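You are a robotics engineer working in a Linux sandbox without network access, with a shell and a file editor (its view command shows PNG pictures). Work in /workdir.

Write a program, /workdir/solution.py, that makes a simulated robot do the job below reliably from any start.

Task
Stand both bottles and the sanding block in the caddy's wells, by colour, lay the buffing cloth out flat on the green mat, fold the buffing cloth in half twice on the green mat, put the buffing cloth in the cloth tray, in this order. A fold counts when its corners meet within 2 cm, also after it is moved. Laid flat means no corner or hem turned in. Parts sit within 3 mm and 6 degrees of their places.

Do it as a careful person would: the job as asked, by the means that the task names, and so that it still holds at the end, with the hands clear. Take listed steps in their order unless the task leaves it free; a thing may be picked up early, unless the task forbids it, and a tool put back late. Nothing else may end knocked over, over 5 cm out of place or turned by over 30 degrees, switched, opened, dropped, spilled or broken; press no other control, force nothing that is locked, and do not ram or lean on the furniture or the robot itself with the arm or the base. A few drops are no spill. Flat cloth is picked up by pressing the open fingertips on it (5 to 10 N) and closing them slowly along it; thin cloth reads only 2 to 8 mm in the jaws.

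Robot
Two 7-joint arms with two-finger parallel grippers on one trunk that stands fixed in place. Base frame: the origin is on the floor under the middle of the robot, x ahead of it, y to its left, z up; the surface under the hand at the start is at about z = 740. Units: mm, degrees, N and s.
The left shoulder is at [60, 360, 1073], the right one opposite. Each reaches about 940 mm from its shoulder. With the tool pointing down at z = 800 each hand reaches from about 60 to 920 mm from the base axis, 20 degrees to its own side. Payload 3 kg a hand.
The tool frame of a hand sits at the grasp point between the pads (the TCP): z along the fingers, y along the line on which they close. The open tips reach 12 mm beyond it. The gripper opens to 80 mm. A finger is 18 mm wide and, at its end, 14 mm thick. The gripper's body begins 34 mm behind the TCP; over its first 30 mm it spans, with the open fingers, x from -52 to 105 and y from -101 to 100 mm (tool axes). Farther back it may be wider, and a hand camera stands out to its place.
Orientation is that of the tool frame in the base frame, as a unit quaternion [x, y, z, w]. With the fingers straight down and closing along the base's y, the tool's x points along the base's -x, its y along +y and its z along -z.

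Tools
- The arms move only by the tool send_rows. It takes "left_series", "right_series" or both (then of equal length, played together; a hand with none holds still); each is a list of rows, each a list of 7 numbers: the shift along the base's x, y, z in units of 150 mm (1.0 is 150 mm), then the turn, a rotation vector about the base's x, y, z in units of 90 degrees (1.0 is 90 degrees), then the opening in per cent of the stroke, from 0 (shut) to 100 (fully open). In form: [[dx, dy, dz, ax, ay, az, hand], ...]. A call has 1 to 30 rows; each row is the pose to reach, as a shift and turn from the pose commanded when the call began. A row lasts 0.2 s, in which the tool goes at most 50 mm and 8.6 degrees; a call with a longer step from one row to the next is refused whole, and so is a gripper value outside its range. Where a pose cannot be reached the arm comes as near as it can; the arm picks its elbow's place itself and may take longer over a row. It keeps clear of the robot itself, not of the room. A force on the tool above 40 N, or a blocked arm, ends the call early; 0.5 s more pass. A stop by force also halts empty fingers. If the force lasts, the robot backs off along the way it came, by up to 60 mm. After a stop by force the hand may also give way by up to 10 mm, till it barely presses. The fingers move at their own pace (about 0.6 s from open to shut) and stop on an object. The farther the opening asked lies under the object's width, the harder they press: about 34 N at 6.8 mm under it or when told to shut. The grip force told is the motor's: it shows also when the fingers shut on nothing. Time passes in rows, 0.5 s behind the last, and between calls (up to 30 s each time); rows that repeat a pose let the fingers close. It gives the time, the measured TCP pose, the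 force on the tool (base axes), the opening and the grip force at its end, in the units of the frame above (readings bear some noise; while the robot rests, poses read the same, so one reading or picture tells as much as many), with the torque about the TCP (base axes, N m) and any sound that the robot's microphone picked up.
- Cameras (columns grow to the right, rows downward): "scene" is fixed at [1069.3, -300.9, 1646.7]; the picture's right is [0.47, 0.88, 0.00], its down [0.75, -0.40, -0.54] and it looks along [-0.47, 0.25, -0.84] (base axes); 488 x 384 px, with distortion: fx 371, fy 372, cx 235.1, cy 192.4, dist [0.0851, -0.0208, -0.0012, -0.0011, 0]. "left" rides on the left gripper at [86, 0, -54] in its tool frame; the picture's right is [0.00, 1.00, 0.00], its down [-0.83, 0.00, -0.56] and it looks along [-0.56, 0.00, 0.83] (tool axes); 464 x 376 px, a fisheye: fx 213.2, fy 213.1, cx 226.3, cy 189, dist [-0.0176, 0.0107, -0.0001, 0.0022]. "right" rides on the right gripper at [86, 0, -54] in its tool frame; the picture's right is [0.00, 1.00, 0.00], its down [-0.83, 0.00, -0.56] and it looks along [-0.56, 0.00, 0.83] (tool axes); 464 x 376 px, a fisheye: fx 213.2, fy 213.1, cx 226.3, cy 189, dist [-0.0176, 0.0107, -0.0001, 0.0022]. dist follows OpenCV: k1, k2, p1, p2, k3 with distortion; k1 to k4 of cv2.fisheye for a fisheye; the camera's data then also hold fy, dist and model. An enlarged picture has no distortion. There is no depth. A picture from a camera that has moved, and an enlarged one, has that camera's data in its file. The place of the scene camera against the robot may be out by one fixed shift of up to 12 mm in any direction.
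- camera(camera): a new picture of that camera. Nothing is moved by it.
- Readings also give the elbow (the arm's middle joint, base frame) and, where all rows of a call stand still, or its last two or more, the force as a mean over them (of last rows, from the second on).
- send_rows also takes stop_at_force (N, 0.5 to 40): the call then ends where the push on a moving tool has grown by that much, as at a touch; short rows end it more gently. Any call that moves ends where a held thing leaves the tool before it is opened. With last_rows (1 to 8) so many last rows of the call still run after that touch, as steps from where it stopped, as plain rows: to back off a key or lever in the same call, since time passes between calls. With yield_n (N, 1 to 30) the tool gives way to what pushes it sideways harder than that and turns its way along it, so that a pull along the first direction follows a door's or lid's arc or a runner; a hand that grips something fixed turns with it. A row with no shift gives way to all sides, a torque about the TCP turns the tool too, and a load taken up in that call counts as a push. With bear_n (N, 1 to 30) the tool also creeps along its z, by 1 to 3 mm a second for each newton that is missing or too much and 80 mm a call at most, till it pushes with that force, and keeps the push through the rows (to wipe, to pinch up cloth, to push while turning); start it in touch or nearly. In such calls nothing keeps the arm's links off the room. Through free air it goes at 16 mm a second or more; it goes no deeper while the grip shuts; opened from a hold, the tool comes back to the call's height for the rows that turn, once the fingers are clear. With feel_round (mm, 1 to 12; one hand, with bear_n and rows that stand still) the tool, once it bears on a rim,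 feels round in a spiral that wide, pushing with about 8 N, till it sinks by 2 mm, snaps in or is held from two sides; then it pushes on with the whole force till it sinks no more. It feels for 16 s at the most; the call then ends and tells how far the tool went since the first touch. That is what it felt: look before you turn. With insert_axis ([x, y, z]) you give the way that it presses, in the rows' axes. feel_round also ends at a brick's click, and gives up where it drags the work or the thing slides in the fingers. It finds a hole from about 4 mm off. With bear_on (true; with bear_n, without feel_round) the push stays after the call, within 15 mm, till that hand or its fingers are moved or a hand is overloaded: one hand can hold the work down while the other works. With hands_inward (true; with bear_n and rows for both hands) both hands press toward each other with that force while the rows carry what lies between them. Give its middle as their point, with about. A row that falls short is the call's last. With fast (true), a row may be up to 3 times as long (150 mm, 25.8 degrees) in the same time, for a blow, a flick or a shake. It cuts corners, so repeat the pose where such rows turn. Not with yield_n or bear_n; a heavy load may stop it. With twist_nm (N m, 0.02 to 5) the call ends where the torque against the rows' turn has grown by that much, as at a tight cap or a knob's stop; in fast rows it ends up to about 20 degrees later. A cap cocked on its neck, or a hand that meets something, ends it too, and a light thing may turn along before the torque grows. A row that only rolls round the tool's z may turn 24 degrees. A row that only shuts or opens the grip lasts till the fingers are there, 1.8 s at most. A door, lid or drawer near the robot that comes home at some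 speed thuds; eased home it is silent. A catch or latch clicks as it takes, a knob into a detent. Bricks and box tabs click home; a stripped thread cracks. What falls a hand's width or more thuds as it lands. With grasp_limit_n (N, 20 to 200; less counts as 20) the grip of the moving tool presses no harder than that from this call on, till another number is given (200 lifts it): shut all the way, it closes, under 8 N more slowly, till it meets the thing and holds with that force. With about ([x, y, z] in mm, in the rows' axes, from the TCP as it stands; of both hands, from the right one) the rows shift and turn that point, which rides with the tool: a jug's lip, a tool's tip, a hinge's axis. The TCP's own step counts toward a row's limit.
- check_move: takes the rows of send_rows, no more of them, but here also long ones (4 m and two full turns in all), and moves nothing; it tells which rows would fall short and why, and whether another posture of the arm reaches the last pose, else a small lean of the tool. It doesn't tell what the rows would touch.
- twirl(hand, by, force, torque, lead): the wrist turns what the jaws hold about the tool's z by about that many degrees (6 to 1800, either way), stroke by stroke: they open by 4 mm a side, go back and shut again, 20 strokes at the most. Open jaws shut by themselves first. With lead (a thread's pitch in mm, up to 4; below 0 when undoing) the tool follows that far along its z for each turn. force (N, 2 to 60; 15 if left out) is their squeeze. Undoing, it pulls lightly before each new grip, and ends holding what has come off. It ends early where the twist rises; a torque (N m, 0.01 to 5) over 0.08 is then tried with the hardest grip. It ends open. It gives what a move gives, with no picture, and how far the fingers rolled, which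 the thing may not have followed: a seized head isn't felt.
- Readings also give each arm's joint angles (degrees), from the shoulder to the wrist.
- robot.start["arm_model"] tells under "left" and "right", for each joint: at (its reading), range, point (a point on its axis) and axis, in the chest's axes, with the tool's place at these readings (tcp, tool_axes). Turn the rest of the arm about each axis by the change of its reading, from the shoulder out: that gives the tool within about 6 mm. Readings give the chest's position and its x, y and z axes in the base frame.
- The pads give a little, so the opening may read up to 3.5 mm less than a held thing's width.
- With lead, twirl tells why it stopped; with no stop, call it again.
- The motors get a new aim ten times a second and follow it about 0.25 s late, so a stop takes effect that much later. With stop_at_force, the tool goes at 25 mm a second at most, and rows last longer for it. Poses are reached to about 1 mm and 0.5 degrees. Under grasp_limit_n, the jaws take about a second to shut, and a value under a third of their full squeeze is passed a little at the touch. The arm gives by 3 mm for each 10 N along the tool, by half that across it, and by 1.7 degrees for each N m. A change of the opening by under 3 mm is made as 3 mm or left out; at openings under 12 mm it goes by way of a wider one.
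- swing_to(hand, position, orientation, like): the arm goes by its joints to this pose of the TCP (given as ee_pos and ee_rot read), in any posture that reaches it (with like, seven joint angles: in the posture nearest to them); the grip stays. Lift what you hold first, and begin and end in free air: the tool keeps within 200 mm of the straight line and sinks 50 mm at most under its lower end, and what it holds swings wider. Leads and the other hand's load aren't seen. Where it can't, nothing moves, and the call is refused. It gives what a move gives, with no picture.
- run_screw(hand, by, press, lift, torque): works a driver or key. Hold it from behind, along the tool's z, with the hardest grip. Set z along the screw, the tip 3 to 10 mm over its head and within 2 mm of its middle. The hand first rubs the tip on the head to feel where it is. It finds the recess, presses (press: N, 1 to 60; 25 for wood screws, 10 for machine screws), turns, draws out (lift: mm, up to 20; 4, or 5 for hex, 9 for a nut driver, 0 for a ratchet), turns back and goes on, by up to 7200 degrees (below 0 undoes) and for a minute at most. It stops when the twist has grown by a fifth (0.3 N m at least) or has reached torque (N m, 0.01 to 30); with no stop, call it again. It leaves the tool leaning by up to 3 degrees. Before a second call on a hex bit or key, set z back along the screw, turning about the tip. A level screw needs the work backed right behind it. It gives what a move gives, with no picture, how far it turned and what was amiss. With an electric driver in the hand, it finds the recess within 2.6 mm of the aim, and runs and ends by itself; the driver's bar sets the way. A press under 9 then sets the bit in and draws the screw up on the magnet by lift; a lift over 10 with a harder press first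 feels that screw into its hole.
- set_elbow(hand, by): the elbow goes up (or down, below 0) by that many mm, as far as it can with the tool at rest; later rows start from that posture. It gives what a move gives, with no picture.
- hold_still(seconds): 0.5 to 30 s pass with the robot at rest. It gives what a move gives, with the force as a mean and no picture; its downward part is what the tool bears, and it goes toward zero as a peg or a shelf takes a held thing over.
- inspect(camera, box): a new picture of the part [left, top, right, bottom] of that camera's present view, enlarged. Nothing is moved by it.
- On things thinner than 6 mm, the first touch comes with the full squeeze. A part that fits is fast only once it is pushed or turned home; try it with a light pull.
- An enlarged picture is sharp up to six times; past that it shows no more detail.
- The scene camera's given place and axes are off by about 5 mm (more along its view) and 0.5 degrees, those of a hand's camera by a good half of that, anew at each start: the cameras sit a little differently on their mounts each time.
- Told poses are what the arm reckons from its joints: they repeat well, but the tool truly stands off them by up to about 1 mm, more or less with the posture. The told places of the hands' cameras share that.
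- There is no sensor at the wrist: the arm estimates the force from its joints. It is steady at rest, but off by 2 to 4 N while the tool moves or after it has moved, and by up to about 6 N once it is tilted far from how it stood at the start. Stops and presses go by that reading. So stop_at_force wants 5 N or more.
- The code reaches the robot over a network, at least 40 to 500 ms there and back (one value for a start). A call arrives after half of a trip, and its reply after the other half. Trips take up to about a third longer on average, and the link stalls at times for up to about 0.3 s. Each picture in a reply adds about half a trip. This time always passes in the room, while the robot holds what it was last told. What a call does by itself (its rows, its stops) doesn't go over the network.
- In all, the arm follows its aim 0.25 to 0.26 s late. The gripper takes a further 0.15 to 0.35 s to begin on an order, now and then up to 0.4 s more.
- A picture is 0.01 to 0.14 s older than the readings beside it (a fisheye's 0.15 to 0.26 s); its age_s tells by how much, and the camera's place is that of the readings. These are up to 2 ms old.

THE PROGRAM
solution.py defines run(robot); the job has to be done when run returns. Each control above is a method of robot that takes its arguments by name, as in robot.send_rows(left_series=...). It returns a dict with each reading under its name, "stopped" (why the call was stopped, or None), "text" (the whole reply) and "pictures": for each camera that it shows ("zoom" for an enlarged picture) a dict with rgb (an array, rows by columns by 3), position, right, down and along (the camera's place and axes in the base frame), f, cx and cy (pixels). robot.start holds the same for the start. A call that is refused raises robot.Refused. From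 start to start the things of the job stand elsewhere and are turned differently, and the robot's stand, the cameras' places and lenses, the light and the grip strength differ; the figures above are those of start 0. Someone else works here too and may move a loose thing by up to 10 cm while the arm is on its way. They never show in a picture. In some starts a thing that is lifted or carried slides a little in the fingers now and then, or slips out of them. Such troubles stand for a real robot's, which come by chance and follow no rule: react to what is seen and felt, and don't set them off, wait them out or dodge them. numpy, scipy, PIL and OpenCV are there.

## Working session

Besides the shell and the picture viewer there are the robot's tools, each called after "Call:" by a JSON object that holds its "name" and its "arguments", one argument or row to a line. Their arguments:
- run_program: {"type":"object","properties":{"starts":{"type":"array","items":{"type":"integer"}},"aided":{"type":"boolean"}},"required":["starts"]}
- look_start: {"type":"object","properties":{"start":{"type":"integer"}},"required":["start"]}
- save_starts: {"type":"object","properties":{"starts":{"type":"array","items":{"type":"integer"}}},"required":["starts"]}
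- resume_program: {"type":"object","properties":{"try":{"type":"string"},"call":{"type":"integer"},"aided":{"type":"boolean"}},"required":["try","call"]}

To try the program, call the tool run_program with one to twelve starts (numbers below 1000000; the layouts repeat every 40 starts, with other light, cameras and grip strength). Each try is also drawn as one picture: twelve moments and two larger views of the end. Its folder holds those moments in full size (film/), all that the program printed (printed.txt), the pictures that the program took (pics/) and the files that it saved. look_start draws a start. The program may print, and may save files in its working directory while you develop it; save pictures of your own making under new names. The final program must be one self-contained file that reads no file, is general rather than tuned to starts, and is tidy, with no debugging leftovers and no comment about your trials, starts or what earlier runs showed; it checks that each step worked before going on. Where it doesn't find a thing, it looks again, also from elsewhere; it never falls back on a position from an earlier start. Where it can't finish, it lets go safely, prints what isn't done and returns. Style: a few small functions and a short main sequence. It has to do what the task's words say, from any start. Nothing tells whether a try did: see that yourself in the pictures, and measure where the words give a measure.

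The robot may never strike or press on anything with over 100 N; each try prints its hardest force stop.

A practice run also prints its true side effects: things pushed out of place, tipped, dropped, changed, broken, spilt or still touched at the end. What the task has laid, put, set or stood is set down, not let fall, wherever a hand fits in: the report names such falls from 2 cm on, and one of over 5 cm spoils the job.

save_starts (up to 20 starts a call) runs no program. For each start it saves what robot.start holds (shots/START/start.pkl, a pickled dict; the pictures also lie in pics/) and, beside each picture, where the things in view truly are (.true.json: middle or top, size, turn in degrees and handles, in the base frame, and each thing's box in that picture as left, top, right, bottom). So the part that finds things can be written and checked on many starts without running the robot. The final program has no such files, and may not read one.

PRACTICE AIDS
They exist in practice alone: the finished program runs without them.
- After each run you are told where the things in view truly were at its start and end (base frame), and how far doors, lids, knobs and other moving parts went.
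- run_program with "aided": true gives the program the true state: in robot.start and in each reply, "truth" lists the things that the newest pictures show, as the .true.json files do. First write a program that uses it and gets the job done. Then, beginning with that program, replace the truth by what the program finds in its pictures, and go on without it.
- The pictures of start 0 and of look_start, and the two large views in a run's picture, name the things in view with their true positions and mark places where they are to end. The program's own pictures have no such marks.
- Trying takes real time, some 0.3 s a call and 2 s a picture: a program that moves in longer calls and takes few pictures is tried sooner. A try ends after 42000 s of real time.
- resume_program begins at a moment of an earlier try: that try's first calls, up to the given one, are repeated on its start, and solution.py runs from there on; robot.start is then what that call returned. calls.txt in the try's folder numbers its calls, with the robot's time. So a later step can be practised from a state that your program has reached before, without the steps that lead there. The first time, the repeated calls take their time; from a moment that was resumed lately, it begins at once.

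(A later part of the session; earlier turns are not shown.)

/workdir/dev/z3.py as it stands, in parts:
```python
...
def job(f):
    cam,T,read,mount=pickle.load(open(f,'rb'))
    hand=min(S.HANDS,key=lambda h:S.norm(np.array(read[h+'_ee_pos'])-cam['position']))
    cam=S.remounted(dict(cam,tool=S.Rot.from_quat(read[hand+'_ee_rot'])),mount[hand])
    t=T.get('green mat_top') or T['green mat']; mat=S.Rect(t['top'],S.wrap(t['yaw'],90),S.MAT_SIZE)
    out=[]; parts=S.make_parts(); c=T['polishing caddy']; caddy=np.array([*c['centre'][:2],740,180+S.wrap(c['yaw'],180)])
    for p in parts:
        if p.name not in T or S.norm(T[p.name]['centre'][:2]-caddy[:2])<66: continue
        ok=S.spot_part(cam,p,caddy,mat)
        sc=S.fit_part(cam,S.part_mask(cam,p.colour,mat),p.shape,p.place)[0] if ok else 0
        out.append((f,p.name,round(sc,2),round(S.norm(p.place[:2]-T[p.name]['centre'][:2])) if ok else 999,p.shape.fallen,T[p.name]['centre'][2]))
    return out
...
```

```bash
cd /workdir && cat src/e_hold.py src/f_spread.py
```

```text
# ---------------------------------------------------------------- holding the cloth

FINGER = 13.0           # thickness of a fingertip
SHY = 5.0               # a scoop's outer fingertip lands this far off the edge


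def holds(rig, hands):
    return all(rig.opening(h) > 0.8 for h in hands)


def tipped(q, lean):
    """The pose with the whole hand turned about a level axis."""
    turned_to = Rot.from_rotvec([lean[1], -lean[0], 0], degrees=True) * tool_rot(q)
    axis = turned_to.apply([0, 0, 1])
    q = changed(q, lean=unit(axis[:2]) * np.degrees(np.arccos(np.clip(-axis[2], -1, 1))))
    return changed(q, yaw=q[3] - (tool_rot(q).inv() * turned_to).as_rotvec(degrees=True)[2])


def resting(q, floor):
    """The pose at the height at which the lowest edge of the fingertips is on a floor."""
    return changed(q, z=floor + np.abs(tool_rot(q).as_matrix()[2]) @ [9, q[6] / 2 + FINGER, TIP])


def pair_poses(middle, z, angle, width, lean=(0, 0), splay=22.0):
    """Both hands, shut, on a line that runs at this angle from the right one to the left one, cameras outward.
    Hands that are close lean apart."""
    splay = np.clip((220 - width) / 5, 0, splay)
    return {h: tipped(pose(middle + SIDE[h] * width / 2 * way(angle), z, angle - 90 - 90 * SIDE[h],
                           -SIDE[h] * splay * way(angle), 0), lean) for h in HANDS}


def strain(poses, obstacles, exact=False):
    """The awkwardness of one hand's pose or of both, with what it costs to have one hand behind the other."""
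    taken = {h: q if exact else leaned_out(h, q) for h, q in poses.items()}
    cost = sum(awkwardness(h, q, obstacles) + 0.3 * norm(q[4:6] - poses[h][4:6]) + q[2] - poses[h][2]
               for h, q in taken.items())
    if len(poses) > 1:
        left, right = poses['left'], poses['right']
        limit = 98 - 0.085 * (left[0] + right[0] - 1200) - 0.03 * (left[2] - MAT)
        cost += 0.16 * max(0, abs(wrap(heading(left - right) - 90)) + 28 - limit) ** 2
    return cost


def room(poses, obstacles):
    return min(clearance(q, obstacles) for q in poses.values())


def carry(rig, stations, **how):
    """Takes the holding hands through stations of poses. Tells whether they got there with the cloth."""
    stopped = rig.move({h: [s[h] for s in stations] for h in stations[0]}, **{'step': 30, **how})
    return not stopped and holds(rig, stations[0])


def swing(middle, angle, goal, goal_angle, z, width):
    return [pair_poses(middle + (goal - middle) * t, z, angle + (goal_angle - angle) * t, width)
            for t in np.linspace(0, 1, 2 + int(abs(goal_angle - angle) / 8))]


def touch_down(rig, spots, depth):
    """Sets the open fingertips gently on the mat, or on cloth that is at most this deep."""
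    for h in spots:
        make_way(rig, h)
    if (rig.move({h: [changed(rig.aim[h], z=max(rig.aim[h][2], OVER)), changed(q, z=OVER)] for h, q in spots.items()})
            or rig.move({h: [resting(q, MAT + 70), resting(q, MAT + depth + 14), resting(q, MAT + depth + 4)]
                         for h, q in spots.items()}, step=30, exact=True)):
        return False
    for h, q in spots.items():
        rig.move({h: [resting(q, MAT - 1.5)]}, step=1.4, exact=True, stop_at_force=12)
    for h, q in spots.items():
        rig.grip([h], [q[6]] * 2, bear_n=7)
    log('  pressed', [(round(float(rig.pos(h)[2] - resting(q, MAT)[2]), 1), rig.read[h + '_ft_force'][2], round(float(rig.rot(h).inv().apply(rig.read[h + '_moment'])[0]), 2)) for h, q in spots.items()])
    return True


def shut(rig, hands):
    """Closes the fingers slowly, and eases their press on the mat as they meet. Tells whether they hold the cloth."""
    for _ in range(3):
        gap = min(rig.opening(h) for h in hands)
        if gap < 22 or not rig.grip(hands, np.linspace(gap - 6, 12, int(gap / 7))):
            break
    rig.read = rig.robot.send_rows(**{h + '_series': [[0, 0, up / 150, 0, 0, 0, 0] for up in (1, 2, 2, 2.5, 3, 3)]
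                                      for h in hands}, grasp_limit_n=30)
    if rig.read['stopped']:
        rig.grip(hands, [0])
    for h in hands:
        rig.aim[h] = rig.measured(h, 0)
    log('  shut', [rig.opening(h) for h in hands], 'call', rig.robot.calls)
    return holds(rig, hands)


def pinch(rig, spots, depth):
    """Presses the open fingertips on the cloth and closes them along it, which raises a ridge in its top layer."""
    return touch_down(rig, spots, depth) and shut(rig, spots)


def scooping(q, inward, depth, gap):
    """From the pose in which the fingers end shut: the one at this opening that has the inner fingertip
    on cloth of this depth and the outer one on the mat."""
    slope = depth / (FINGER + max(gap, 20))
    q = tipped(changed(q, xy=q[:2] - gap / 2 * inward, gap=gap), np.degrees(slope) * inward)
    return changed(q, z=MAT + depth - slope * gap / 2 + np.abs(tool_rot(q).as_matrix()[2]) @ [9, 0, TIP])


def level(rig, hand, inward):
    """Tilts a hand till both fingertips bear alike. Returns how much higher the inner one is."""
    gap = rig.aim[hand][6]
    for _ in range(5):
        rig.grip([hand], [gap] * 3, bear_n=14)
        force = np.array(rig.read[hand + '_ft_force'])
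        moment = 1000 * np.array(rig.read[hand + '_moment']) + np.cross([0, 0, TIP], force)
        bias = moment[:2] @ left_of(inward) / max(force[2], 3) / (gap + FINGER) * 2
        log('  level', hand, round(bias, 2))
        if abs(bias) < 0.42:
            break
        turn = 0.7 * np.clip(bias, -1, 1) * left_of(inward) / 90
        rig.read = rig.robot.send_rows(**{hand + '_series': [[0, 0, 0, *turn.tolist(), 0, gap / 0.8]]})
    axis = rig.rot(hand).apply([0, 1, 0])
    return axis[2] * np.sign(axis[:2] @ inward) * (gap + FINGER)


def slide(rig, paths, ease=0.0):
    """Takes hands that press on the cloth through poses, counted from where they are. The fingers lag, so they are a row ahead."""
    rig.read = rig.robot.send_rows(**{
        h + '_series': [row(path[0][:3], tool_rot(path[0]), changed(a, z=a[2] + ease, gap=b[6]))
                        for a, b in zip(path, path[1:] + path[-1:])] for h, path in paths.items()})
    for h, path in paths.items():
        rig.aim[h] = rig.measured(h, path[-1][6])


def pin(rig, spots, inward, depth, gap):
    """Sets the inner fingertip of each hand on the cloth and the outer one beside its edge. Returns the cloth's depths."""
    if touch_down(rig, {h: scooping(q, inward, depth, gap) for h, q in spots.items()}, 3):
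        return {h: level(rig, h, inward) for h in spots}
    return None


def gather(rig, spots, inward, depths, gap):
    """Slides the outer fingertips along the mat up to the pinning ones, which takes all layers at the edge."""
    slide(rig, {h: [scooping(q, inward, depths[h], g) for g in np.linspace(gap, 12, int(gap / 4))] for h, q in spots.items()}, 1.5)
    return shut(rig, spots)


def scoop(rig, spots, inward, depth, gap):
    depths = pin(rig, spots, inward, depth, gap)
    return depths and gather(rig, spots, inward, depths, gap)


def quick_scoop(rig, spots, inward, depth, gap):
    """A scoop without levelling, for a hem whose corners need not stay neat."""
    paths = {h: [scooping(q, inward, depth, g) for g in np.linspace(gap, 12, int(gap / 5))] for h, q in spots.items()}
    if not touch_down(rig, {h: path[0] for h, path in paths.items()}, 3):
        return False
    log('  depth old', gap)
    rig.read = rig.robot.send_rows(**{h + '_series': [row(path[0][:3], tool_rot(path[0]), q) for q in path[1:]]
                                      for h, path in paths.items()})
    return shut(rig, spots)


def smooth(rig, edge, inward, depth):
    """Unrolls an edge that is curled up: the inner fingertip pins the cloth, while the outer one sweeps over it."""
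    def sweep(hand, turn, lean):
        q = pose(xy, 0, yaw_for(hand, xy, heading(inward) + turn), lean * left_of(inward))
        path = [resting(tipped(changed(q, xy=xy - gap / 2 * inward, gap=gap), -2.3 * inward), MAT) for gap in np.linspace(12, 78, 10)]
        return max(awkwardness(hand, p, rig.obstacles) for p in path[::3]) + abs(lean) + 5 * (hand != nearer_hand(xy)), hand, path

    xy = edge + 70 * inward
    cost, hand, path = min(itertools.starmap(sweep, itertools.product(HANDS, (90, -90), (0, 15, -15, 30, -30))), key=first)
    log('  smooth', hand, edge.round(), round(cost))
    if cost < 140:
        if touch_down(rig, {hand: path[0]}, depth + 3):
            slide(rig, {hand: path})
        rig.rise(hand, MAT + 70)


def nudge(rig, xy, inward, floor, firm, light=np.zeros(2)):
    """Slides what lies at a point along under the shut fingertips, with a firm stroke and then with a light one."""
    firm = firm * 35 / max(35, norm(firm))
    options = [(awkwardness(h, q, rig.obstacles) + tilt + turn % 180 / 9 + 9 * (h != nearer_hand(xy)), h, q)
               for h in HANDS for turn in range(0, 360, 90) for tilt in (0, 15, 30)
               for q in [resting(pose(xy, 0, yaw_for(h, xy, heading(inward) + turn), tilt * outward(h, xy), 0), floor)]]
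    cost, hand, q = min(options, key=lambda o: o[0] + 0.02 * abs(o[2][3] - rig.aim[o[1]][3]))
    if cost > 250:
        return
    make_way(rig, hand)
    if not (rig.move({hand: [changed(rig.aim[hand], z=max(rig.aim[hand][2], OVER)), changed(q, z=OVER)]})
            or rig.move({hand: [changed(q, z=q[2] + 30), changed(q, z=q[2] + 9)]}, step=30, hold=1, exact=True)):
        f0 = rig.read[hand + '_ft_force'][2]  # DBG
        rig.move({hand: [changed(q, z=q[2] + 1)]}, step=0.9, exact=True, stop_at_force=5)
        log('  nudge', firm.round(), light.round(), round(rig.pos(hand)[2] - q[2], 1), f0, rig.read[hand + '_ft_force'][2])
        slide(rig, {hand: [changed(q, xy=start + t * stroke, z=q[2] + up) for start, stroke, up in ((xy, firm, 0), (xy + firm, light, 2.5))
                           for t in np.linspace(0, 1, 3 + int(norm(stroke) / 4))]}, -1.2)
    rig.rise(hand, floor + 80)
    rig.aim[hand][6] = 80


def let_go(rig, hands, gap=30):
    """Opens the fingers and draws them back."""
    gap = max(gap, *(rig.aim[h][6] for h in hands))
    rig.grip(hands, [gap, gap])
    ways = {}
    for h in hands:
        q = rig.measured(h, gap)
        q[:3] -= 40 * finger_way(q)
        ways[h] = [q, changed(q, z=q[2] + 60)]
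    rig.move(ways, step=25)


def put_down(rig, mat):
    """Lowers whatever still hangs in a hand onto the mat and lets go."""
    for hand in sorted(HANDS, key=lambda h: (holds(rig, [h]), h == nearer_hand(mat.centre))):
        if rig.aim[hand][6] < 1:
            q = rig.measured(hand, 0)
            if holds(rig, [hand]) and q[2] > MAT + 60 and rig.aim[OTHER[hand]][6] > 1:
                rig.move({h: [changed(rig.aim[h], xy=rig.pos(h)[:2] + [0, 70 * SIDE[h]], z=rig.pos(h)[2])] for h in HANDS})
                park(rig, [OTHER[hand]])
                q = changed(q, xy=mat.at(*np.clip(mat.local(q[:2]), -80, 40)), lean=(0, 0))
                rig.move({hand: [q, changed(q, z=MAT + 60)]}, step=30)
            let_go(rig, [hand])


# ---------------------------------------------------------------- spreading the cloth

TIP_GAP = 56.0          # opening for a pinch at a point of the outline
HEM_GAP, HEM_DEPTH = 38.0, 1.3      # scoop at a hem
END = 16                # from a corner to the middle of a scoop, along the hem
SPARE = 42              # the same for a whole hem: a grip would leave the corners curled
WIDTH = CLOTH - 2 * SPARE


class Hem:
    """A straight stretch of the outline that begins at a corner, with the two points at which it would be lifted.
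    The side runs anticlockwise if sense is 1."""

    def __init__(self, side, sense, length, whole, cost):
        self.holds = a, b = side[[SPARE, length - SPARE] if whole else [END, length - (END if length > 110 else 8)]]
        self.tip, self.whole, self.cost, self.spots = side[0], whole, cost, None
        self.middle, self.width, self.inward = (a + b) / 2, norm(b - a), sense * left_of(unit(b - a))
        self.angle = 90 + wrap(heading(b - a) - 90, 180)
        self.facing = np.sign(-self.inward @ left_of(way(self.angle)))


def likely_hems(view, quad):
    """The sides of a cloth that is nearly open; else the straight edges that cast little shadow, unlike folds."""
    if quad.matches(CLOTH - 6, CLOTH - 6, 32):
        for i in range(4):
            a, b = quad.corners[i - 1], quad.corners[i]
            length = int(norm(b - a))
            side = view.outline[np.linalg.norm(np.linspace(a, b, length)[:, None] - view.outline, axis=2).argmin(1)]
            yield Hem(side, 1, length, True, 60 + 2 * (CLOTH - length + norm(side[0] - a) + norm(side[-1] - b)))
    for corner, k in itertools.product(view.corners, (0, 1)):
        side = corner.sides[k]
        far = min(view.corners, key=lambda c: norm(c.tip - side[:int(CLOTH)][-1]))
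        span = norm(far.tip - corner.tip)
        bulge = np.abs((side[:int(span) + 1] - corner.tip) @ left_of(unit(far.tip - corner.tip))).max()
        whole = CLOTH - 24 < span < CLOTH + 12 and bulge < 16
        length = int(span) if whole else min(corner.lengths[k], int(CLOTH))
        light = corner.lights[k][8:max(length - 15, 25)].mean()
        if length >= 100 and light > 0.885 and (corner.doubt < 60 or length > 200):
            cost = 0.6 * (CLOTH - length) + 1500 * max(0, 0.95 - light) + corner.doubt + (far.doubt if whole else 80)
            yield Hem(side, 1 - 2 * k, length, whole, cost)


def trailing_hems(view, held):
    """The two edges, straight or not, at the corner that trailed behind when the cloth was drawn out to this point."""
    corner = max(view.corners, key=lambda c: norm(c.tip - held))
    for k, length in itertools.product((0, 1), (115, 145, 175)):
        side = corner.sides[k]
        bulge = np.abs((side[:length] - corner.tip) @ left_of(unit(side[length] - corner.tip))).max()
        shade = 1 - corner.lights[k][8:length - 15].mean()
        yield Hem(side, 1 - 2 * k, length, False, 200 + 2 * bulge + 200 * shade + 1.5 * max(0, 380 - norm(corner.tip - held)))


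def step_cost(mat, points):
    """What it costs to have fingertips slide where they could catch the mat's edge."""
    return np.interp(mat.inset(points), (-60, -42, 12, 28), (0, 40, 40, 0)).sum()


def hem_grasp(mat, obstacles, middle, inward, width):
    """The cost and the poses, if there are any, of a scoop with both hands at a hem; they tilt along it where that helps."""
    angle, best = 90 + wrap(heading(inward), 180), (200, None)
    for tilt in (0, 7, -7, 16, -16, 26, -26):
        if best[0] > 25 + abs(tilt):
            spots = pair_poses(middle + (HEM_GAP - SHY) * inward, MAT + 15, angle, width, tilt * way(angle))
            cost = max(strain({h: scooping(q, inward, HEM_DEPTH, gap) for h, q in spots.items()}, obstacles, True)
                       for gap in (HEM_GAP, 0))
            best = (cost + abs(tilt), spots) if cost < min(130, best[0] - abs(tilt)) else best
    return best[0] + step_cost(mat, [middle + s * width / 2 * way(angle) for s in (1, -1)]), best[1]


def hem_options(mat, view, obstacles, held):
    for hem in itertools.chain(likely_hems(view, Quad(view.outline)), () if held is None else trailing_hems(view, held)):
        cost, hem.spots = hem_grasp(mat, obstacles, hem.middle, hem.inward, hem.width)
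        if hem.spots:
            yield cost + hem.cost, hem


def trail_stations(centre, lead, angle, drag, width):
    """Lays a cloth that hangs by its hem, from the lower edge on. Dragging that edge unrolls what is tucked under it."""
    return [pair_poses(centre + run * lead, MAT + z, angle, width) for run, z in
            ((-150 - drag, 320), (-150 - drag, 285), (-125 - drag, 255), (112, 22))]


def overhang(mat, centre, angle, size):
    """How far a rectangle of cloth would stick out over the mat's edge; below zero it lies within."""
    return -mat.inset(put(box_body(*size, 0, 0), [*centre, 0, angle])[:, :2]).min()


def edge_cost(mat, centre, angle):
    return np.interp(overhang(mat, centre, angle, (CLOTH, CLOTH)), (-40, -10, 10, 100), (0, 25, 130, 300))


def easiest_lay(lays, width, obstacles):
    return min(lays, key=lambda lay: lay[0] + sum(strain(s, obstacles) for s in trail_stations(*lay[1], width)[::3]))[1]


def next_hem_cost(mat, obstacles, centre, out):
    """How hard it would be to take the hem on one side of a cloth that lies open round a point."""
    aside = np.abs(mat.local(put(box_body(CLOTH, CLOTH, 0, 0), [*centre, 0, heading(out)])[:, :2])[:, 1]).max()
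    return (1.5 * hem_grasp(mat, obstacles, centre + (HALF + 10) * out, -out, WIDTH)[0] + max(0, aside - 200)
            + 0.1 * norm(centre - mat.centre))


def square_lays(mat, hem):
    """Ways to lay the cloth out on the mat by a whole hem, the same side up."""
    for angle, u, v, drag in itertools.product(mat.angle + np.arange(30, 151, 15), (0, -15, -30), (-35, 0, 35), (10, 35, 70)):
        if 40 < angle < 140:
            yield edge_cost(mat, mat.at(u, v), angle) + 0.5 * (70 - drag), (mat.at(u, v), hem.facing * left_of(way(angle)), angle, drag)


def turning_lays(mat, obstacles):
    """Ways to turn the cloth over by a whole hem, so that the opposite hem can be taken next."""
    for angle, u, v in itertools.product(mat.angle + np.array([75, 90, 105]), (0, -15, -35, -110, -140), (-50, -25, 0, 25, 50)):
        cost = next_hem_cost(mat, obstacles, mat.at(u, v), way(angle + 90)) + edge_cost(mat, mat.at(u, v), angle)
        yield cost, (mat.at(u, v), way(angle - 90), angle, 70)


def slanting_lays(mat, obstacles, hem):
    """Ways to lay the cloth by part of a hem so that the held corner's other hem, which hangs straight, can be taken next."""
    for angle, u, v in itertools.product((38, 52, 128, 142), (0, -50, -100, -140), (-40, 0, 40)):
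        out = way(angle) * np.sign((hem.holds[0] - hem.middle) @ way(hem.angle))
        cost = next_hem_cost(mat, obstacles, mat.at(u, v), out)
        for side in (1, -1):
            yield cost + 40 * (side != hem.facing), (mat.at(u, v) + (HALF - norm(hem.tip - hem.middle)) * out, side * left_of(way(angle)), angle, 25)


def trail_by_hem(rig, hem, centre, lead, angle, drag):
    """Scoops up a hem at two points, lifts the cloth clear and lays it down again."""
    lift = [pair_poses(hem.middle + 60 * hem.inward, MAT + 150, hem.angle, hem.width),
            *swing(hem.middle + 90 * hem.inward, hem.angle, centre - (150 + drag) * lead, angle, MAT + 320, hem.width)]
    return (quick_scoop(rig, hem.spots, hem.inward, HEM_DEPTH, HEM_GAP) and carry(rig, lift, step=35, hold=5)
            and carry(rig, trail_stations(centre, lead, angle, drag, hem.width)[1:]))


def lane_cost(mat, obstacles, centre, angle):
    """How hard it would be to take the hems that may show once the cloth is drawn out along a line."""
    cost = 2 * max(0, np.abs(mat.local([centre + s * 200 * way(angle) for s in (1, -1)])[:, 1]).max() - 185)
    cost += 4 * max(0, 125 - np.linalg.norm(obstacles - [*(centre + 180 * way(angle)), MAT + 90], axis=1).min())
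    for side, (run, slant, length, chance) in itertools.product((1, -1), ((-190, 45, 130, 0.4), (190, 165, CLOTH, 0.2))):
        along = way(angle + side * slant)
        middle = centre + run * way(angle) + length / 2 * along
        cost += chance * hem_grasp(mat, obstacles, middle, side * np.sign(run) * left_of(along), min(length - 2 * END, WIDTH))[0]
    return cost + 0.1 * norm(centre - mat.centre)


def pinch_points(view, sideways):
    """Places for a pinch at the corners of the outline, with the way inward and a cost. Far and thin corners cost least."""
    for c in view.corners:
        inset = np.clip(20 / np.tan(np.radians(c.sharpness / 2)), 20, 35) if sideways else 22
        yield c.tip + inset * c.inward, c.inward, max(0, c.sharpness - 90) - norm(c.tip - view.centre) - 300 * np.mean(c.light)


def tip_options(mat, view, obstacles, lane, variant):
    """Ways to lift the cloth by one point of its outline and to draw it along a lane, so that its farthest corner
    trails behind. The variants differ in how it is pinched and how it is turned as it hangs."""
    lead = way(lane[1])
    start = lane[0] - 210 * lead
    for (xy, inward, extra), hand, flip in itertools.product(pinch_points(view, variant % 2), HANDS, (0, 180)):
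        turn = flip + 90 * (variant % 2)
        yaw = yaw_for(hand, xy, heading(inward) + turn)
        cost, spot = min(((awkwardness(hand, q, obstacles) + norm(q[4:6]), q) for q in
                          (resting(pose(xy, 0, yaw, tilt * way(yaw), TIP_GAP), MAT) for tilt in (0, 20, -20))), key=first)
        top = pose(start, MAT + 440, yaw_for(hand, lane[0], heading(-lead) + turn + 55 * (variant // 2 % 3)), gap=0)
        path = [changed(spot, xy=xy + 60 * inward, z=MAT + 260, gap=0), top, changed(top, z=top[2] - 45),
                changed(top, xy=start + 50 * lead, z=top[2] - 85), changed(top, xy=start + 390 * lead, z=MAT + 35)]
        cost += sum(strain({hand: q}, obstacles) + max(0, -SIDE[hand] * q[1] - 100) for q in path[1::3])
        yield cost + extra + step_cost(mat, [xy]), (hand, spot, path)


def trail_by_tip(rig, hand, spot, path):
    stations = [{hand: q} for q in path]
    return pinch(rig, {hand: spot}, 10) and carry(rig, stations[:2], step=45, hold=5) and carry(rig, stations[2:])


def lies_flat(mat, view, slack):
    quad, on_mat = Quad(view.outline), np.mean(mat.inset(view.plan.points[view.mask.ravel(), :2]) > 0)
    return quad.matches(CLOTH, CLOTH, 14) and quad.blunt < 10.5 + slack and min(on_mat, view.area / CLOTH ** 2) > 0.965


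def rolled_edges(view, quad):
    """The curled corners and rolled hems of an open cloth: a point of the edge and the way inward for each."""
    curls, distances = view.curls(), np.linalg.norm(quad.corners[:, None] - view.outline, axis=2)
    found = [(c, quad.inward(c)) for c, d in zip(quad.corners, distances) if d.min() > 8 and curls[d < d.min() + 14].max() > 0.17]
    for i in np.argsort(-curls)[:np.sum(curls > 0.2)]:
        middle = min(quad.middles, key=lambda m: norm(m - view.outline[i]))
        inward = unit(quad.centre - middle)
        edge = middle + np.clip((view.outline[i] - middle) @ left_of(inward), 26 - HALF, HALF - 26) * left_of(inward)
        if all(norm(edge - other) > 60 for other, _ in found):
            found.append((edge, inward))
    return found[:4]


def slack_lines(view, quad):
    """The lines across an open cloth that waves have shortened most: by how much, and their two ends."""
    lines = []
    for k, share in itertools.product((0, 1), (0.09, 0.5, 0.91)):
        c = np.roll(quad.corners, k, axis=0)
        a, b = (view.outline[np.linalg.norm(view.outline - p, axis=1).argmin()] for p in c[[0, 3]] + share * (c[[1, 2]] - c[[0, 3]]))
        lines.append((CLOTH - norm(b - a), a, b))
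    log('  slack', [round(line[0]) for line in lines])
    return [line for line in sorted(lines, key=first, reverse=True)[:3] if line[0] > 7]


def unroll_edges(rig, view, quad):
    edges = rolled_edges(view, quad)
    for edge, inward in edges:
        smooth(rig, edge, inward, HEM_DEPTH)
    return edges


def draw_out_waves(rig, view, quad):
    lines = slack_lines(view, quad)
    for slack, a, b in lines:
        for end, inward in ((a, unit(b - a)), (b, unit(a - b))):
            nudge(rig, end + 24 * inward, inward, MAT, -min(slack + 3, 22) * inward)
    return lines


def smooth_out(rig, mat, tray, view):
    """Mends the small flaws of a cloth that is nearly flat. Returns a new view of it."""
    for turn, mend in enumerate((unroll_edges, draw_out_waves) * 2):
        quad = Quad(view.outline)
        if (not quad.matches(CLOTH - 10, CLOTH - 10, 36) or mat.inset(quad.middles).min() < -15
                or turn > 1 and lies_flat(mat, view, 0)):
            break
        dbg_smooth(rig, view, quad)
        if mend(rig, view, quad):
            view = find_cloth(rig, mat, tray)
            dbg(rig, 'topc', view)
    return view


def spread_cloth(rig, mat, tray, corner=None):
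    """Lifts and lays the cloth till it lies flat on the mat. A folded cloth is first taken at its open corner.
    Returns its sides."""
    obstacles = rig.obstacles
    lanes = sorted(((mat.at(u, v), mat.angle + turn) for u in (0, -60, -120, -170) for v in (-50, 0, 50)
                    for turn in range(-90, 91, 30)), key=lambda lane: lane_cost(mat, obstacles, *lane))
    missed, drawn_to, by_tip, by_hem, by_whole = [], None, 0, 0 if corner is None else 99, 0

    def penalty(xy):
        return 170 * sum(norm(xy[:2] - m[:2]) < 45 for m in missed) + (0 if corner is None or by_tip else 9 * norm(xy[:2] - corner))

    for attempt in range(45):
        view = find_cloth(rig, mat, tray)
        dbg(rig, 'top', view)
        view = smooth_out(rig, mat, tray, view)
        dbg_round(rig)
        if lies_flat(mat, view, attempt / 10):
            return Quad(view.outline)
        cost, hem = min(((c + penalty(h.middle), h) for c, h in hem_options(mat, view, obstacles, drawn_to)), key=first, default=(np.inf, None))
        by_hem += 1
        if cost > 330 + 5 * attempt or by_hem > (16 if view.area > 0.8 * CLOTH ** 2 else 3):
            lane = lanes[by_tip % 3]
            hand, spot, path = min(tip_options(mat, view, obstacles, lane, by_tip), key=lambda o: o[0] + penalty(o[1][1]))[1]
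            log('  -> tip', '.', mat.local(lane[0]).round(), round(lane[1] - mat.angle))
            done, place, by_tip, by_hem, by_whole = trail_by_tip(rig, hand, spot, path), spot, by_tip + 1, 0, 0
        else:
            by_whole = (by_whole + 1) % 3 if hem.whole else 0
            lays = slanting_lays(mat, obstacles, hem)
            if by_whole:
                lays = itertools.chain(square_lays(mat, hem), ((c + (600 if hem.facing > 0 else 120), lay) for c, lay in turning_lays(mat, obstacles)))
            lay = easiest_lay(lays, hem.width, obstacles)
            log('  ->', ('slant', 'SQUARE', 'SQUARE')[by_whole], f'{cost:.0f}w{hem.width:.0f}', hem.middle.round(), round(hem.angle), mat.local(lay[0]).round(), round(heading(lay[1])), round(lay[2]), lay[3])
            done, place = trail_by_hem(rig, hem, *lay), hem.middle
        held = [rig.pos(h)[:2] for h in HANDS if rig.aim[h][6] < 1]
        if done:
            let_go(rig, [h for h in HANDS if rig.aim[h][6] < 1])
        drawn_to = held[0] if done and by_hem == 0 else None
        missed = (held if by_hem == 0 and by_tip % 4 != 1 else []) if done else missed + [place]
        put_down(rig, mat)
    raise Failed('the cloth does not lie flat')
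```

```bash
cd /workdir && sed -i "s/^    hand=min/    if 'polishing caddy' not in T: return []\n    hand=min/" dev/z3.py && OMP_NUM_THREADS=1 timeout 550 python3 dev/z3.py
```

```text
425
492
sanding block [0.83 0.85 0.86 0.97] [ 3.   9.6 12. ]
sealant bottle [0.58 0.7  0.73 0.81] [ 2.  5. 16.]
polish bottle [0.     0.7644 0.8    0.86  ] [  2.   6. 999.]
('runs/170_start13/p13_wide.pkl', 'sealant bottle', 0.85, 12, True, 756.0)
('runs/152_start46/p01_wide.pkl', 'polish bottle', 0, 999, False, 790.0)
('runs/179_start51/p10_wide.pkl', 'sealant bottle', 0.84, 13, True, 757.0)
('runs/182_start84/p23_wide.pkl', 'sanding block', 0.9, 12, False, 755.0)
('runs/182_start84/p26_wide.pkl', 'sanding block', 0.88, 11, False, 755.0)
('runs/182_start84/p41_wide.pkl', 'sanding block', 0.89, 11, False, 755.0)
('runs/182_start84/p44_wide.pkl', 'sanding block', 0.88, 12, False, 755.0)
('runs/182_start84/p47_wide.pkl', 'sanding block', 0.9, 11, False, 755.0)
('runs/182_start84/p50_wide.pkl', 'sanding block', 0.89, 11, False, 755.0)
('runs/182_start84/p53_wide.pkl', 'sanding block', 0.89, 11, False, 755.0)
('runs/182_start84/p14_wide.pkl', 'sanding block', 0.88, 11, False, 755.0)
('runs/182_start84/p20_wide.pkl', 'sanding block', 0.89, 11, False, 755.0)
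('runs/182_start84/p29_wide.pkl', 'sanding block', 0.9, 12, False, 755.0)
('runs/182_start84/p32_wide.pkl', 'sanding block', 0.91, 11, False, 755.0)
('runs/182_start84/p35_wide.pkl', 'sanding block', 0.89, 11, False, 755.0)
('runs/182_start84/p56_wide.pkl', 'sanding block', 0.88, 12, False, 755.0)
('runs/182_start84/p59_wide.pkl', 'sanding block', 0.92, 11, False, 755.0)
('runs/182_start84/p62_wide.pkl', 'sanding block', 0.9, 11, False, 755.0)
('runs/182_start84/p65_wide.pkl', 'sanding block', 0.89, 11, False, 755.0)
('runs/182_start84/p68_wide.pkl', 'sanding block', 0.89, 12, False, 755.0)
('runs/182_start84/p71_wide.pkl', 'sanding block', 0.88, 11, False, 755.0)
('runs/186_start86/p01_wide.pkl', 'polish bottle', 0, 999, False, 790.0)
('runs/197_start166/p01_wide.pkl', 'polish bottle', 0, 999, False, 790.0)
('runs/197_start168/p10_wide.pkl', 'polish bottle', 0.93, 11, True, 763.0)
('runs/197_start172/p01_wide.pkl', 'sealant bottle', 0.58, 16, False, 786.0)
```

```bash
cd /workdir && cat src/g_fold.py; grep -n "RESULT" runs/197_start166/log.txt | head -30
```

```text
# ---------------------------------------------------------------- folding and stowing the cloth

FOLD_GAP, LANDING = 50.0, 33.0      # scoop for the first fold, and how far short of the lower hem it ends
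END_GAP, END_DEPTH, END_LANDING = 45.0, 1.9, 44.0       # the same at the end of the once folded cloth
END_INSET, END_WIDTH = 30.0, 100.0                      # from its open side to the first hand, and on to the second
SPINE_GAP, SPINE_DEPTH = 44.0, 3.1                      # scoop at the second crease
NEST = 14.0                         # the inner layer gains this much in the second fold
SHORT = np.array([[10], [3], [0], [0]])                 # how far the four layers draw back on the way to the tray
SHEAR = np.array([[1], [0.7], [0.38], [0]])             # how far they follow a sliding finger that presses firmly,
BRUSH = np.array([[0.85], [0.33], [0.12], [0]])         # and one that barely touches


def seen_near(rig, hand, mat, xy):
    """The points of cloth round a place on the mat, from that place, as the camera of a holding hand shows them."""
    plan = Plan(picture(rig, hand), xy, 70, MAT + 3, 0.7)
    mask = ndimage.binary_opening(cloth_mask(plan, mat), iterations=2)
    return plan.points[mask.ravel() & (mat.inset(plan.points[:, :2]) > -1), :2] - xy


def corner_near(rig, hand, mat, xy, back, out):
    """The corner of the lying cloth near a place, whose two edges face these ways."""
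    points = seen_near(rig, hand, mat, xy)
    if len(points) < 500:
        return xy
    points = points[np.linalg.norm(points - points[np.argmax(points @ (out + back))], axis=1) < 30]
    return xy + np.percentile(points @ back, 98) * back + np.percentile(points @ out, 99) * out


def at_edge(spots, outline, inward, gap):
    """The poses of a scoop, each shifted to where the edge truly is in front of its fingers."""
    def shift(xy):
        points = outline[np.abs((outline - xy) @ left_of(inward)) < 13] - xy
        return min(points @ inward, default=SHY - gap) + gap - SHY

    return {h: changed(q, xy=q[:2] + shift(q[:2] + TIP * finger_way(q)[:2]) * inward) for h, q in spots.items()}


def smooth_corner(rig, corner, across, along):
    """Smooths a corner next to a grip: twice across the edge that was gripped, and once along it."""
    for inset in (13, 36):
        smooth(rig, corner + inset * along + 6 * across, across, END_DEPTH)
    smooth(rig, corner + 6 * along + 18 * across, along, END_DEPTH)


def zigzag(start, angle, steps, obstacles=NOTHING):
    """Stations for a hem: so far beyond a start, and so high. The hands tilt along the hem where they lack room."""
    def station(run, z):
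        return min((pair_poses(start + run * way(angle - 90), MAT + z, angle, WIDTH, tilt * way(angle))
                    for tilt in (0, 8, -8, 16, -16, 24, -24)), key=lambda poses: -min(5, room(poses, obstacles)))

    return [station(*step) for step in steps]


def reaching_pair(middle, z, angle):
    """Both hands one behind the other, tilted as far as the farther one needs it and lifted clear of the bench."""
    for tilt in range(0, 31, 2):
        poses = pair_poses(middle, z, angle, END_WIDTH, tilt * np.sign(way(angle)[0]) * way(angle))
        if all(stretch(h, q) < ARM_SPAN for h, q in poses.items()):
            break
    lift = max(0, 9 - min(map(body_height, poses.values())))
    return {h: changed(q, z=z + lift) for h, q in poses.items()}


def end_over_end(obstacles, a, b):
    """The cost, the poses to scoop and those to carry for the easiest way to lay corner a of the once folded cloth
    onto corner b. Its open side runs between them and faces the robot."""
    options, inward = [], unit(b - a)
    across = -left_of(inward) * np.sign(inward[1])
    start = a + (END_INSET + END_WIDTH / 2) * across
    for hand, (tilt, splay, extra) in itertools.product(HANDS, ((0, 22, 0), (7, 22, 7), (10, 19, 40))):
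        angle = 90 + wrap(heading(-SIDE[hand] * across) - 90)
        spots = pair_poses(start + (END_GAP - SHY) * inward, MAT + 17, angle, END_WIDTH, tilt * across, splay)
        path = [reaching_pair(start + run * inward - across, MAT + z, angle)
                for run, z in ((105, 88), (HALF, 108), (200, 96), (norm(b - a) - END_LANDING, 48))]
        cost = (strain({h: scooping(q, inward, END_DEPTH, END_GAP) for h, q in spots.items()}, obstacles, True)
                + strain(path[-1], obstacles, True) + extra)
        options.append((cost, spots, path))
    return min(options, key=first)


def place_for_folds(mat, obstacles, side):
    """Where the open side of the once folded cloth is best laid, for its end on this side to be folded over:
    its middle and its angle."""
    def cost(start, angle):
        end = side * HALF * way(angle)
        return (sum(end_over_end(obstacles, start + error + end, start + error - end)[0] for error in ((10, -15), (10, 15)))
                + sum(strain(s, obstacles) for s in zigzag(start - end / 12, angle, [(210, 130), (LANDING, 22)]))
                + 6 * max(0, 20 + overhang(mat, start + HALF / 2 * way(angle - 90), angle, (CLOTH, HALF))))

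    return min(((mat.at(u + 2.4 * abs(turn), v), mat.angle + 90 + side * turn)
                for u in (-168, -181) for v in range(-40, 41, 16) for turn in range(0, 25, 6)), key=lambda place: cost(*place))


def lay_half_over(rig, mat, sheet, side, start, angle):
    """Lifts the flat cloth by its near hem, lays half of it away from the robot and the other half back on top,
    onto the lower corners as they are seen. Returns those corners."""
    (_, spots), middle = min(((hem_grasp(mat, rig.obstacles, m, unit(sheet.centre - m), WIDTH), m) for m in sheet.middles
                              if m[0] < sheet.centre[0] - 60), key=lambda o: o[0][0])
    inward = unit(sheet.centre - middle)
    facing = heading(inward) + 90
    lift = zigzag(middle, facing, [(60, 150)]) + swing(middle + 90 * inward, facing, start - 66 * way(angle - 90), angle, MAT + 315, WIDTH)
    require(spots and scoop(rig, at_edge(spots, sheet.outline, inward, FOLD_GAP), inward, HEM_DEPTH, FOLD_GAP) and carry(rig, lift, hold=5)
            and carry(rig, zigzag(start, angle, ((-66, 270), (210, 130), (170, 108), (120, 78))), step=22, hold=1), 'the first fold was not made')
    for steps in ([(LANDING + 30, 62)], [(LANDING + 12, 38), (LANDING, 22)]):
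        left, right = (corner_near(rig, h, mat, start + SIDE[h] * HALF * way(angle), way(angle + 90), SIDE[h] * way(angle))
                       for h in HANDS)
        log('  corners', left.round(), right.round(), ((left + right) / 2 - start).round())
        start, angle = (left + right) / 2 - side * 6 * way(angle), heading(left - right)
        require(carry(rig, zigzag(start, angle, steps, rig.obstacles), step=15, hold=1), 'the first fold was not made')
    let_go(rig, HANDS)
    for end in (1, -1):
        smooth_corner(rig, start + end * HALF * way(angle), way(angle - 90), -end * way(angle))
    return left, right


def take_end(rig, spots, near, inward):
    """Grips both layers at an end by their faces. The hand at the crease goes first and raises the edge for the other one.
    If that one gets a single layer only, the end is laid back."""
    far, spots = OTHER[near], {**spots, near: changed(spots[near], xy=spots[near][:2] - 12 * inward)}
    raised = {far: changed(spots[far], xy=spots[far][:2] + 12 * inward + 13 * unit((spots[near] - spots[far])[:2]), z=MAT + 52),
              near: changed(spots[near], xy=spots[near][:2] + 20 * inward, z=MAT + 42)}
    depths = pin(rig, spots, inward, END_DEPTH, END_GAP)
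    if not depths:
        return False
    if all(gather(rig, {h: spots[h]}, inward, depths, END_GAP) and carry(rig, [{h: q}], step=10, exact=True)
           for h, q in raised.items()) and rig.opening(near) > 2.15:
        return True
    log('RESULT dropped end', rig.opening(near), rig.opening(far))
    if holds(rig, [far]):
        rig.move({h: [changed(q, xy=q[:2] - 22 * inward, z=q[2] + 4)] for h, q in spots.items()}, step=10, exact=True)
    return False


def lay_end_over(rig, strip, a, b):
    """Lays the end of the once folded cloth that has corner a onto the one with corner b.
    The opening hands go on forward as far as there is room, so that the gripped edge does not fall back."""
    inward, (_, spots, path) = unit(b - a), end_over_end(rig.obstacles, a, b)
    near = min(HANDS, key=lambda h: norm(spots[h][:2] - a))
    if not take_end(rig, at_edge(spots, strip.outline, inward, END_GAP), near, inward):
        return False
    dbg_end(rig, near, inward, 'shut')
    if not carry(rig, path[:2], step=18, hold=1, exact=True):
        return False
    dbg_end(rig, near, inward, 'up')
    if not carry(rig, path[2:], step=18, hold=1, exact=True):
        return False
    onward = next((run for run in range(30, 0, -5) if room(path[-1], rig.obstacles - [*run * inward, 0]) > 6), 0)
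    log('RESULT fold2', near, 0, rig.opening(near), rig.opening(OTHER[near]), onward, '@', rig.robot.calls)
    rig.grip(HANDS, [16, 30])
    rig.move({h: [changed(q, xy=q[:2] + onward * inward, z=q[2] + up, gap=30) for up in (5, 90)] for h, q in path[-1].items()}, step=10)
    return True


def spine_of(square, lead):
    """The middle of the second crease, which faces about this way, and the way that it faces."""
    middles = np.roll(square.middles, -np.argmax(square.middles @ lead), axis=0)
    return middles[0], unit(middles[0] - middles[2] + left_of(middles[3] - middles[1]))


def draw_into_tray(rig, hand, tray, square, lead):
    """Takes the folded cloth by its second crease, which faces this way, and draws it over the rim into the tray.
    The grip is well away from the open side, where it would pull the layers apart."""
    middle, lead = spine_of(square, lead)
    middle, into = middle - SIDE[hand] * 28 * left_of(lead), SIDE[hand] * tray.axes[1]
    spots = at_edge({hand: pose(middle, MAT + 17, yaw_for(hand, middle, heading(lead) + 90, 180), gap=0)}, square.outline, -lead, SPINE_GAP)
    q = spots[hand]
    path = [changed(q, z=830)] + [changed(q, xy=tray.at(u, SIDE[hand] * v), z=z, yaw=q[3] + wrap(heading(into) - heading(lead)))
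                                  for u, v, z in ((-8, -110, 830), (22, 15, 830), (31, 48, 800), (36, 68, TRAY_FLOOR + 20))]
    if not scoop(rig, spots, -lead, SPINE_DEPTH, SPINE_GAP):
        return False
    dbg_end(rig, hand, -lead, 'spine')
    if not carry(rig, [{hand: p} for p in path], step=15, hold=1):
        return False
    dbg_end(rig, hand, -into, 'laid')
    let_go(rig, [hand])
    return True


def folded_shape(rig, mat, xy, long):
    """The sides of the folded cloth round a place, which must be half as wide as the cloth and this long."""
    view = see_cloth(rig, mat, xy, long / 2 + 62)
    dbg(rig, 's', view)
    quad = Quad(view.outline)
    log('RESULT shape', np.round(quad.spans), round(quad.blunt), round(quad.ragged), 'call', rig.robot.calls)
    require(quad.matches(HALF + 5, long, 32), 'the cloth is not folded in half')
    return quad


def match_pairs(rig, strip, corners):
    """Slides the upper corners of the once folded cloth onto the lower ones; the first one stays short by what it will
    gain in the second fold. Returns guesses at the two corners of each end."""
    aims = np.array([(NEST - 1, 6), (5, 0)]) @ [unit(corners[1] - corners[0]), unit(strip.middles[3] - strip.centre)]
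    ends, unsure = [scattered([*corner, MAT], 0, 5) for corner in corners], {0, 1}
    for attempt, k in itertools.product(range(4), (1, 0)):
        if k in unsure:
            inward = strip.inward(corners[k])
            stack = Stack(rig, corners[k], inward, MAT)
            ends[k] = stack.sift(scattered(ends[k], 0, 1.5), SHEAR[::3])
            dbg_stack(rig, stack, ends[k])
            shift = (ends[k][:, 1].mean(0) - stack.top)[:2] + aims[k]
            if attempt == 3 or norm(shift) < 5 + 1.5 * attempt:
                require(norm(shift) < 10 + rig.slack and apart(ends[k][..., :2]).mean() < 20, 'the corners of the first fold do not meet')
                unsure.remove(k)
            else:
                nudge(rig, stack.top[:2] + 22 * inward, inward, MAT, shift)
                unsure |= {1 - k} if norm(shift) > 17 else set()
    return ends


def best_strokes(guesses, inward):
    """The firm stroke, and the light one after it, that bring the corners closest together: how wide apart they would be,
    and the two strokes. Going there and back round the closed corner moves the middle layers alone."""
    def outcome(firm, light):
        gap = apart(guesses + SHEAR * firm + BRUSH * light).clip(11).mean()
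        return gap + 0.13 * norm(firm + BRUSH[0] * light) + 0.06 * norm(light) + 0.4 * light.any(), gap, firm, light

    strokes = [s for s in np.mgrid[-30:31:2.5, -30:31:2.5, :1].reshape(3, -1).T if norm(s) < 31]
    returns = np.outer((0, 14, -14, 22, -22, 30, -30), [*left_of(inward), 0])
    pairs = [*itertools.product(strokes, returns), *itertools.product(returns[:1], strokes)]
    return min(itertools.starmap(outcome, pairs), key=first)[1:]


def match_stack(rig, square, guesses, floor, limit):
    """Slides the upper layers at the open corner onto the lower ones, and on the mat first sweeps down a top layer that
    stands up or has fallen back. Takes and returns guesses at the four corners."""
    for attempt in range(8):
        corner = guesses[:, 3, :2].mean(0)
        inward = square.inward(corner)
        stack = Stack(rig, corner, inward, floor)
        guesses = stack.sift(scattered(guesses, 0, 3, 2, 1.2), SHEAR)
        dbg_stack(rig, stack, guesses)
        gap, firm, light = best_strokes(guesses[:150], inward)
        if floor == MAT and attempt < 2 and stack.neat < 0.8 + 0.04 * attempt:
            log('RESULT WOULD sweep2')
            for inset in (62, 0):
                smooth(rig, corner + inset * inward, inward, END_DEPTH)
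        elif floor == MAT and not attempt and stack.tip[2] > 14:
            log('RESULT WOULD sweep')
            smooth(rig, stack.top[:2], inward, END_DEPTH)
        elif attempt == 7 or np.percentile(apart(guesses), 80) < min(14 + attempt, 18) or gap > apart(guesses[:150]).mean() - 0.7:
            break
        elif light.any():
            log('RESULT WOULD ratchet', round(norm(firm)), round(norm(light)))
            nudge(rig, stack.top[:2] + (26 + norm(firm) / 3) * inward - firm[:2] / 2, inward, floor, firm[:2], light[:2])
            guesses = guesses + SHEAR * firm + BRUSH * light
        else:
            nudge(rig, stack.top[:2] + 24 * inward, inward, floor, 1.15 * firm[:2] - inward)
    require(stack.neat > 0.88 - 0.006 * (limit - 18.5 + rig.slack), 'a corner of the cloth is turned in')
    require(np.median(apart(guesses)) < limit + rig.slack / 6, 'the corners of the folded cloth do not meet')
    return guesses


def stacked(ends, ahead):
    """Guesses at the four corners once the first end is folded this way onto the other."""
    guesses, offset = ends[1][:, [1, 1, 0, 1]], 0.8 * (ends[0][:, 0] - ends[0][:, 1])
    guesses[:, 1] += offset + np.outer(NEST + 2 - 2 * offset @ ahead, ahead)
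    return scattered(guesses, 0, 7, 2.5, 1)


def fold_again(rig, mat, a, b):
    """Folds the cloth in half once more, the end at corner a onto that at corner b.
    Returns its sides, the way that the new crease faces, and guesses at the corners."""
    for _ in range(3):
        ends = match_pairs(rig, folded_shape(rig, mat, mat.at(-70, 0), CLOTH), (a, b))
        a, b = (guesses[:, 1, :2].mean(0) for guesses in ends)
        strip = folded_shape(rig, mat, mat.at(-70, 0), CLOTH)
        if lay_end_over(rig, strip, a, b):
            square = folded_shape(rig, mat, strip.centre + (b - a) / 4, HALF + 5)
            return square, unit(a - b), match_stack(rig, square, stacked(ends, np.array([*unit(b - a), 0])), MAT, 21)
        let_go(rig, HANDS)
    raise Failed('the second fold was not made')


def stow(rig, mat, tray, square, lead, guesses):
    """Puts the folded cloth in the tray, and sets its corners right again. The lower ones keep their place against the crease."""
    hand = 'left' if mat.local(tray.centre)[1] > 0 else 'right'
    for _ in range(3):
        square = folded_shape(rig, mat, square.centre, HALF + 5)
        if draw_into_tray(rig, hand, tray, square, lead):
            stowed = folded_shape(rig, mat, tray.centre, HALF + 5)
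            log('RESULT in tray', (tray.local(stowed.centre) * [1, SIDE[hand]]).round(), round(tray.inset(stowed.outline).min()), round(SIDE[hand] * wrap(heading(stowed.middles[0] - stowed.middles[2]) - tray.angle, 90)))
            require(tray.inset(stowed.outline).min() > -6, 'the cloth does not lie in the tray')
            (old, faced), (new, faces) = spine_of(square, lead), spine_of(stowed, SIDE[hand] * tray.axes[1])
            moved = put((guesses + SHORT * [*faced, 0] - [*old, MAT]).reshape(-1, 3),
                        [*(new - 4 * faces), TRAY_FLOOR, heading(faces) - heading(faced)]).reshape(guesses.shape)
            return match_stack(rig, stowed, scattered(scattered(moved, 5), 0, 4, 2, 0), TRAY_FLOOR, 18.5)
        put_down(rig, mat)
    raise Failed('the cloth was not put in the tray')
127:RESULT smooth 2 curl 0.36 area 0.922 12 15 0.92 766.0 d20 @ 156
133:RESULT smooth 1 curl 0.36 area 0.939 12 15 0.93 760.0 d21 @ 164
146:RESULT flat [289. 296.] 7 9 0.97 758.0 call 196 real 547
168:RESULT shape [150. 295.] 16 12 call 256
169:RESULT stripB 9,-13,1 @ 260
171:RESULT stripA 8,-4,2 @ 269
173:RESULT stripB 5,-4,0 @ 278
174:RESULT stripA 13,6,0 @ 282
177:RESULT shape [149. 293.] 11 10 call 284
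192:RESULT dropped end 1.8 2.9
196:RESULT shape [148. 285.] 14 15 call 313
197:RESULT stripB 2,-13,2 @ 317
199:RESULT stripA 4,4,-1 et10 eb8 @ 326
200:RESULT stripB 3,-1,1 @ 330
204:RESULT shape [148. 286.] 14 15 call 333
208:RESULT shape [148. 287.] 14 15 call 341
209:RESULT stripB 3,-1,1 @ 345
210:RESULT stripA 4,4,-1 et10 @ 349
212:RESULT stripA 6,6,0 @ 358
215:RESULT shape [148. 287.] 14 12 call 360
217:RESULT FAILED the second fold was not made real 1037
600:RESULT FAILED the cloth does not lie flat real 3469
993:RESULT FAILED the cloth does not lie flat real 5686
```

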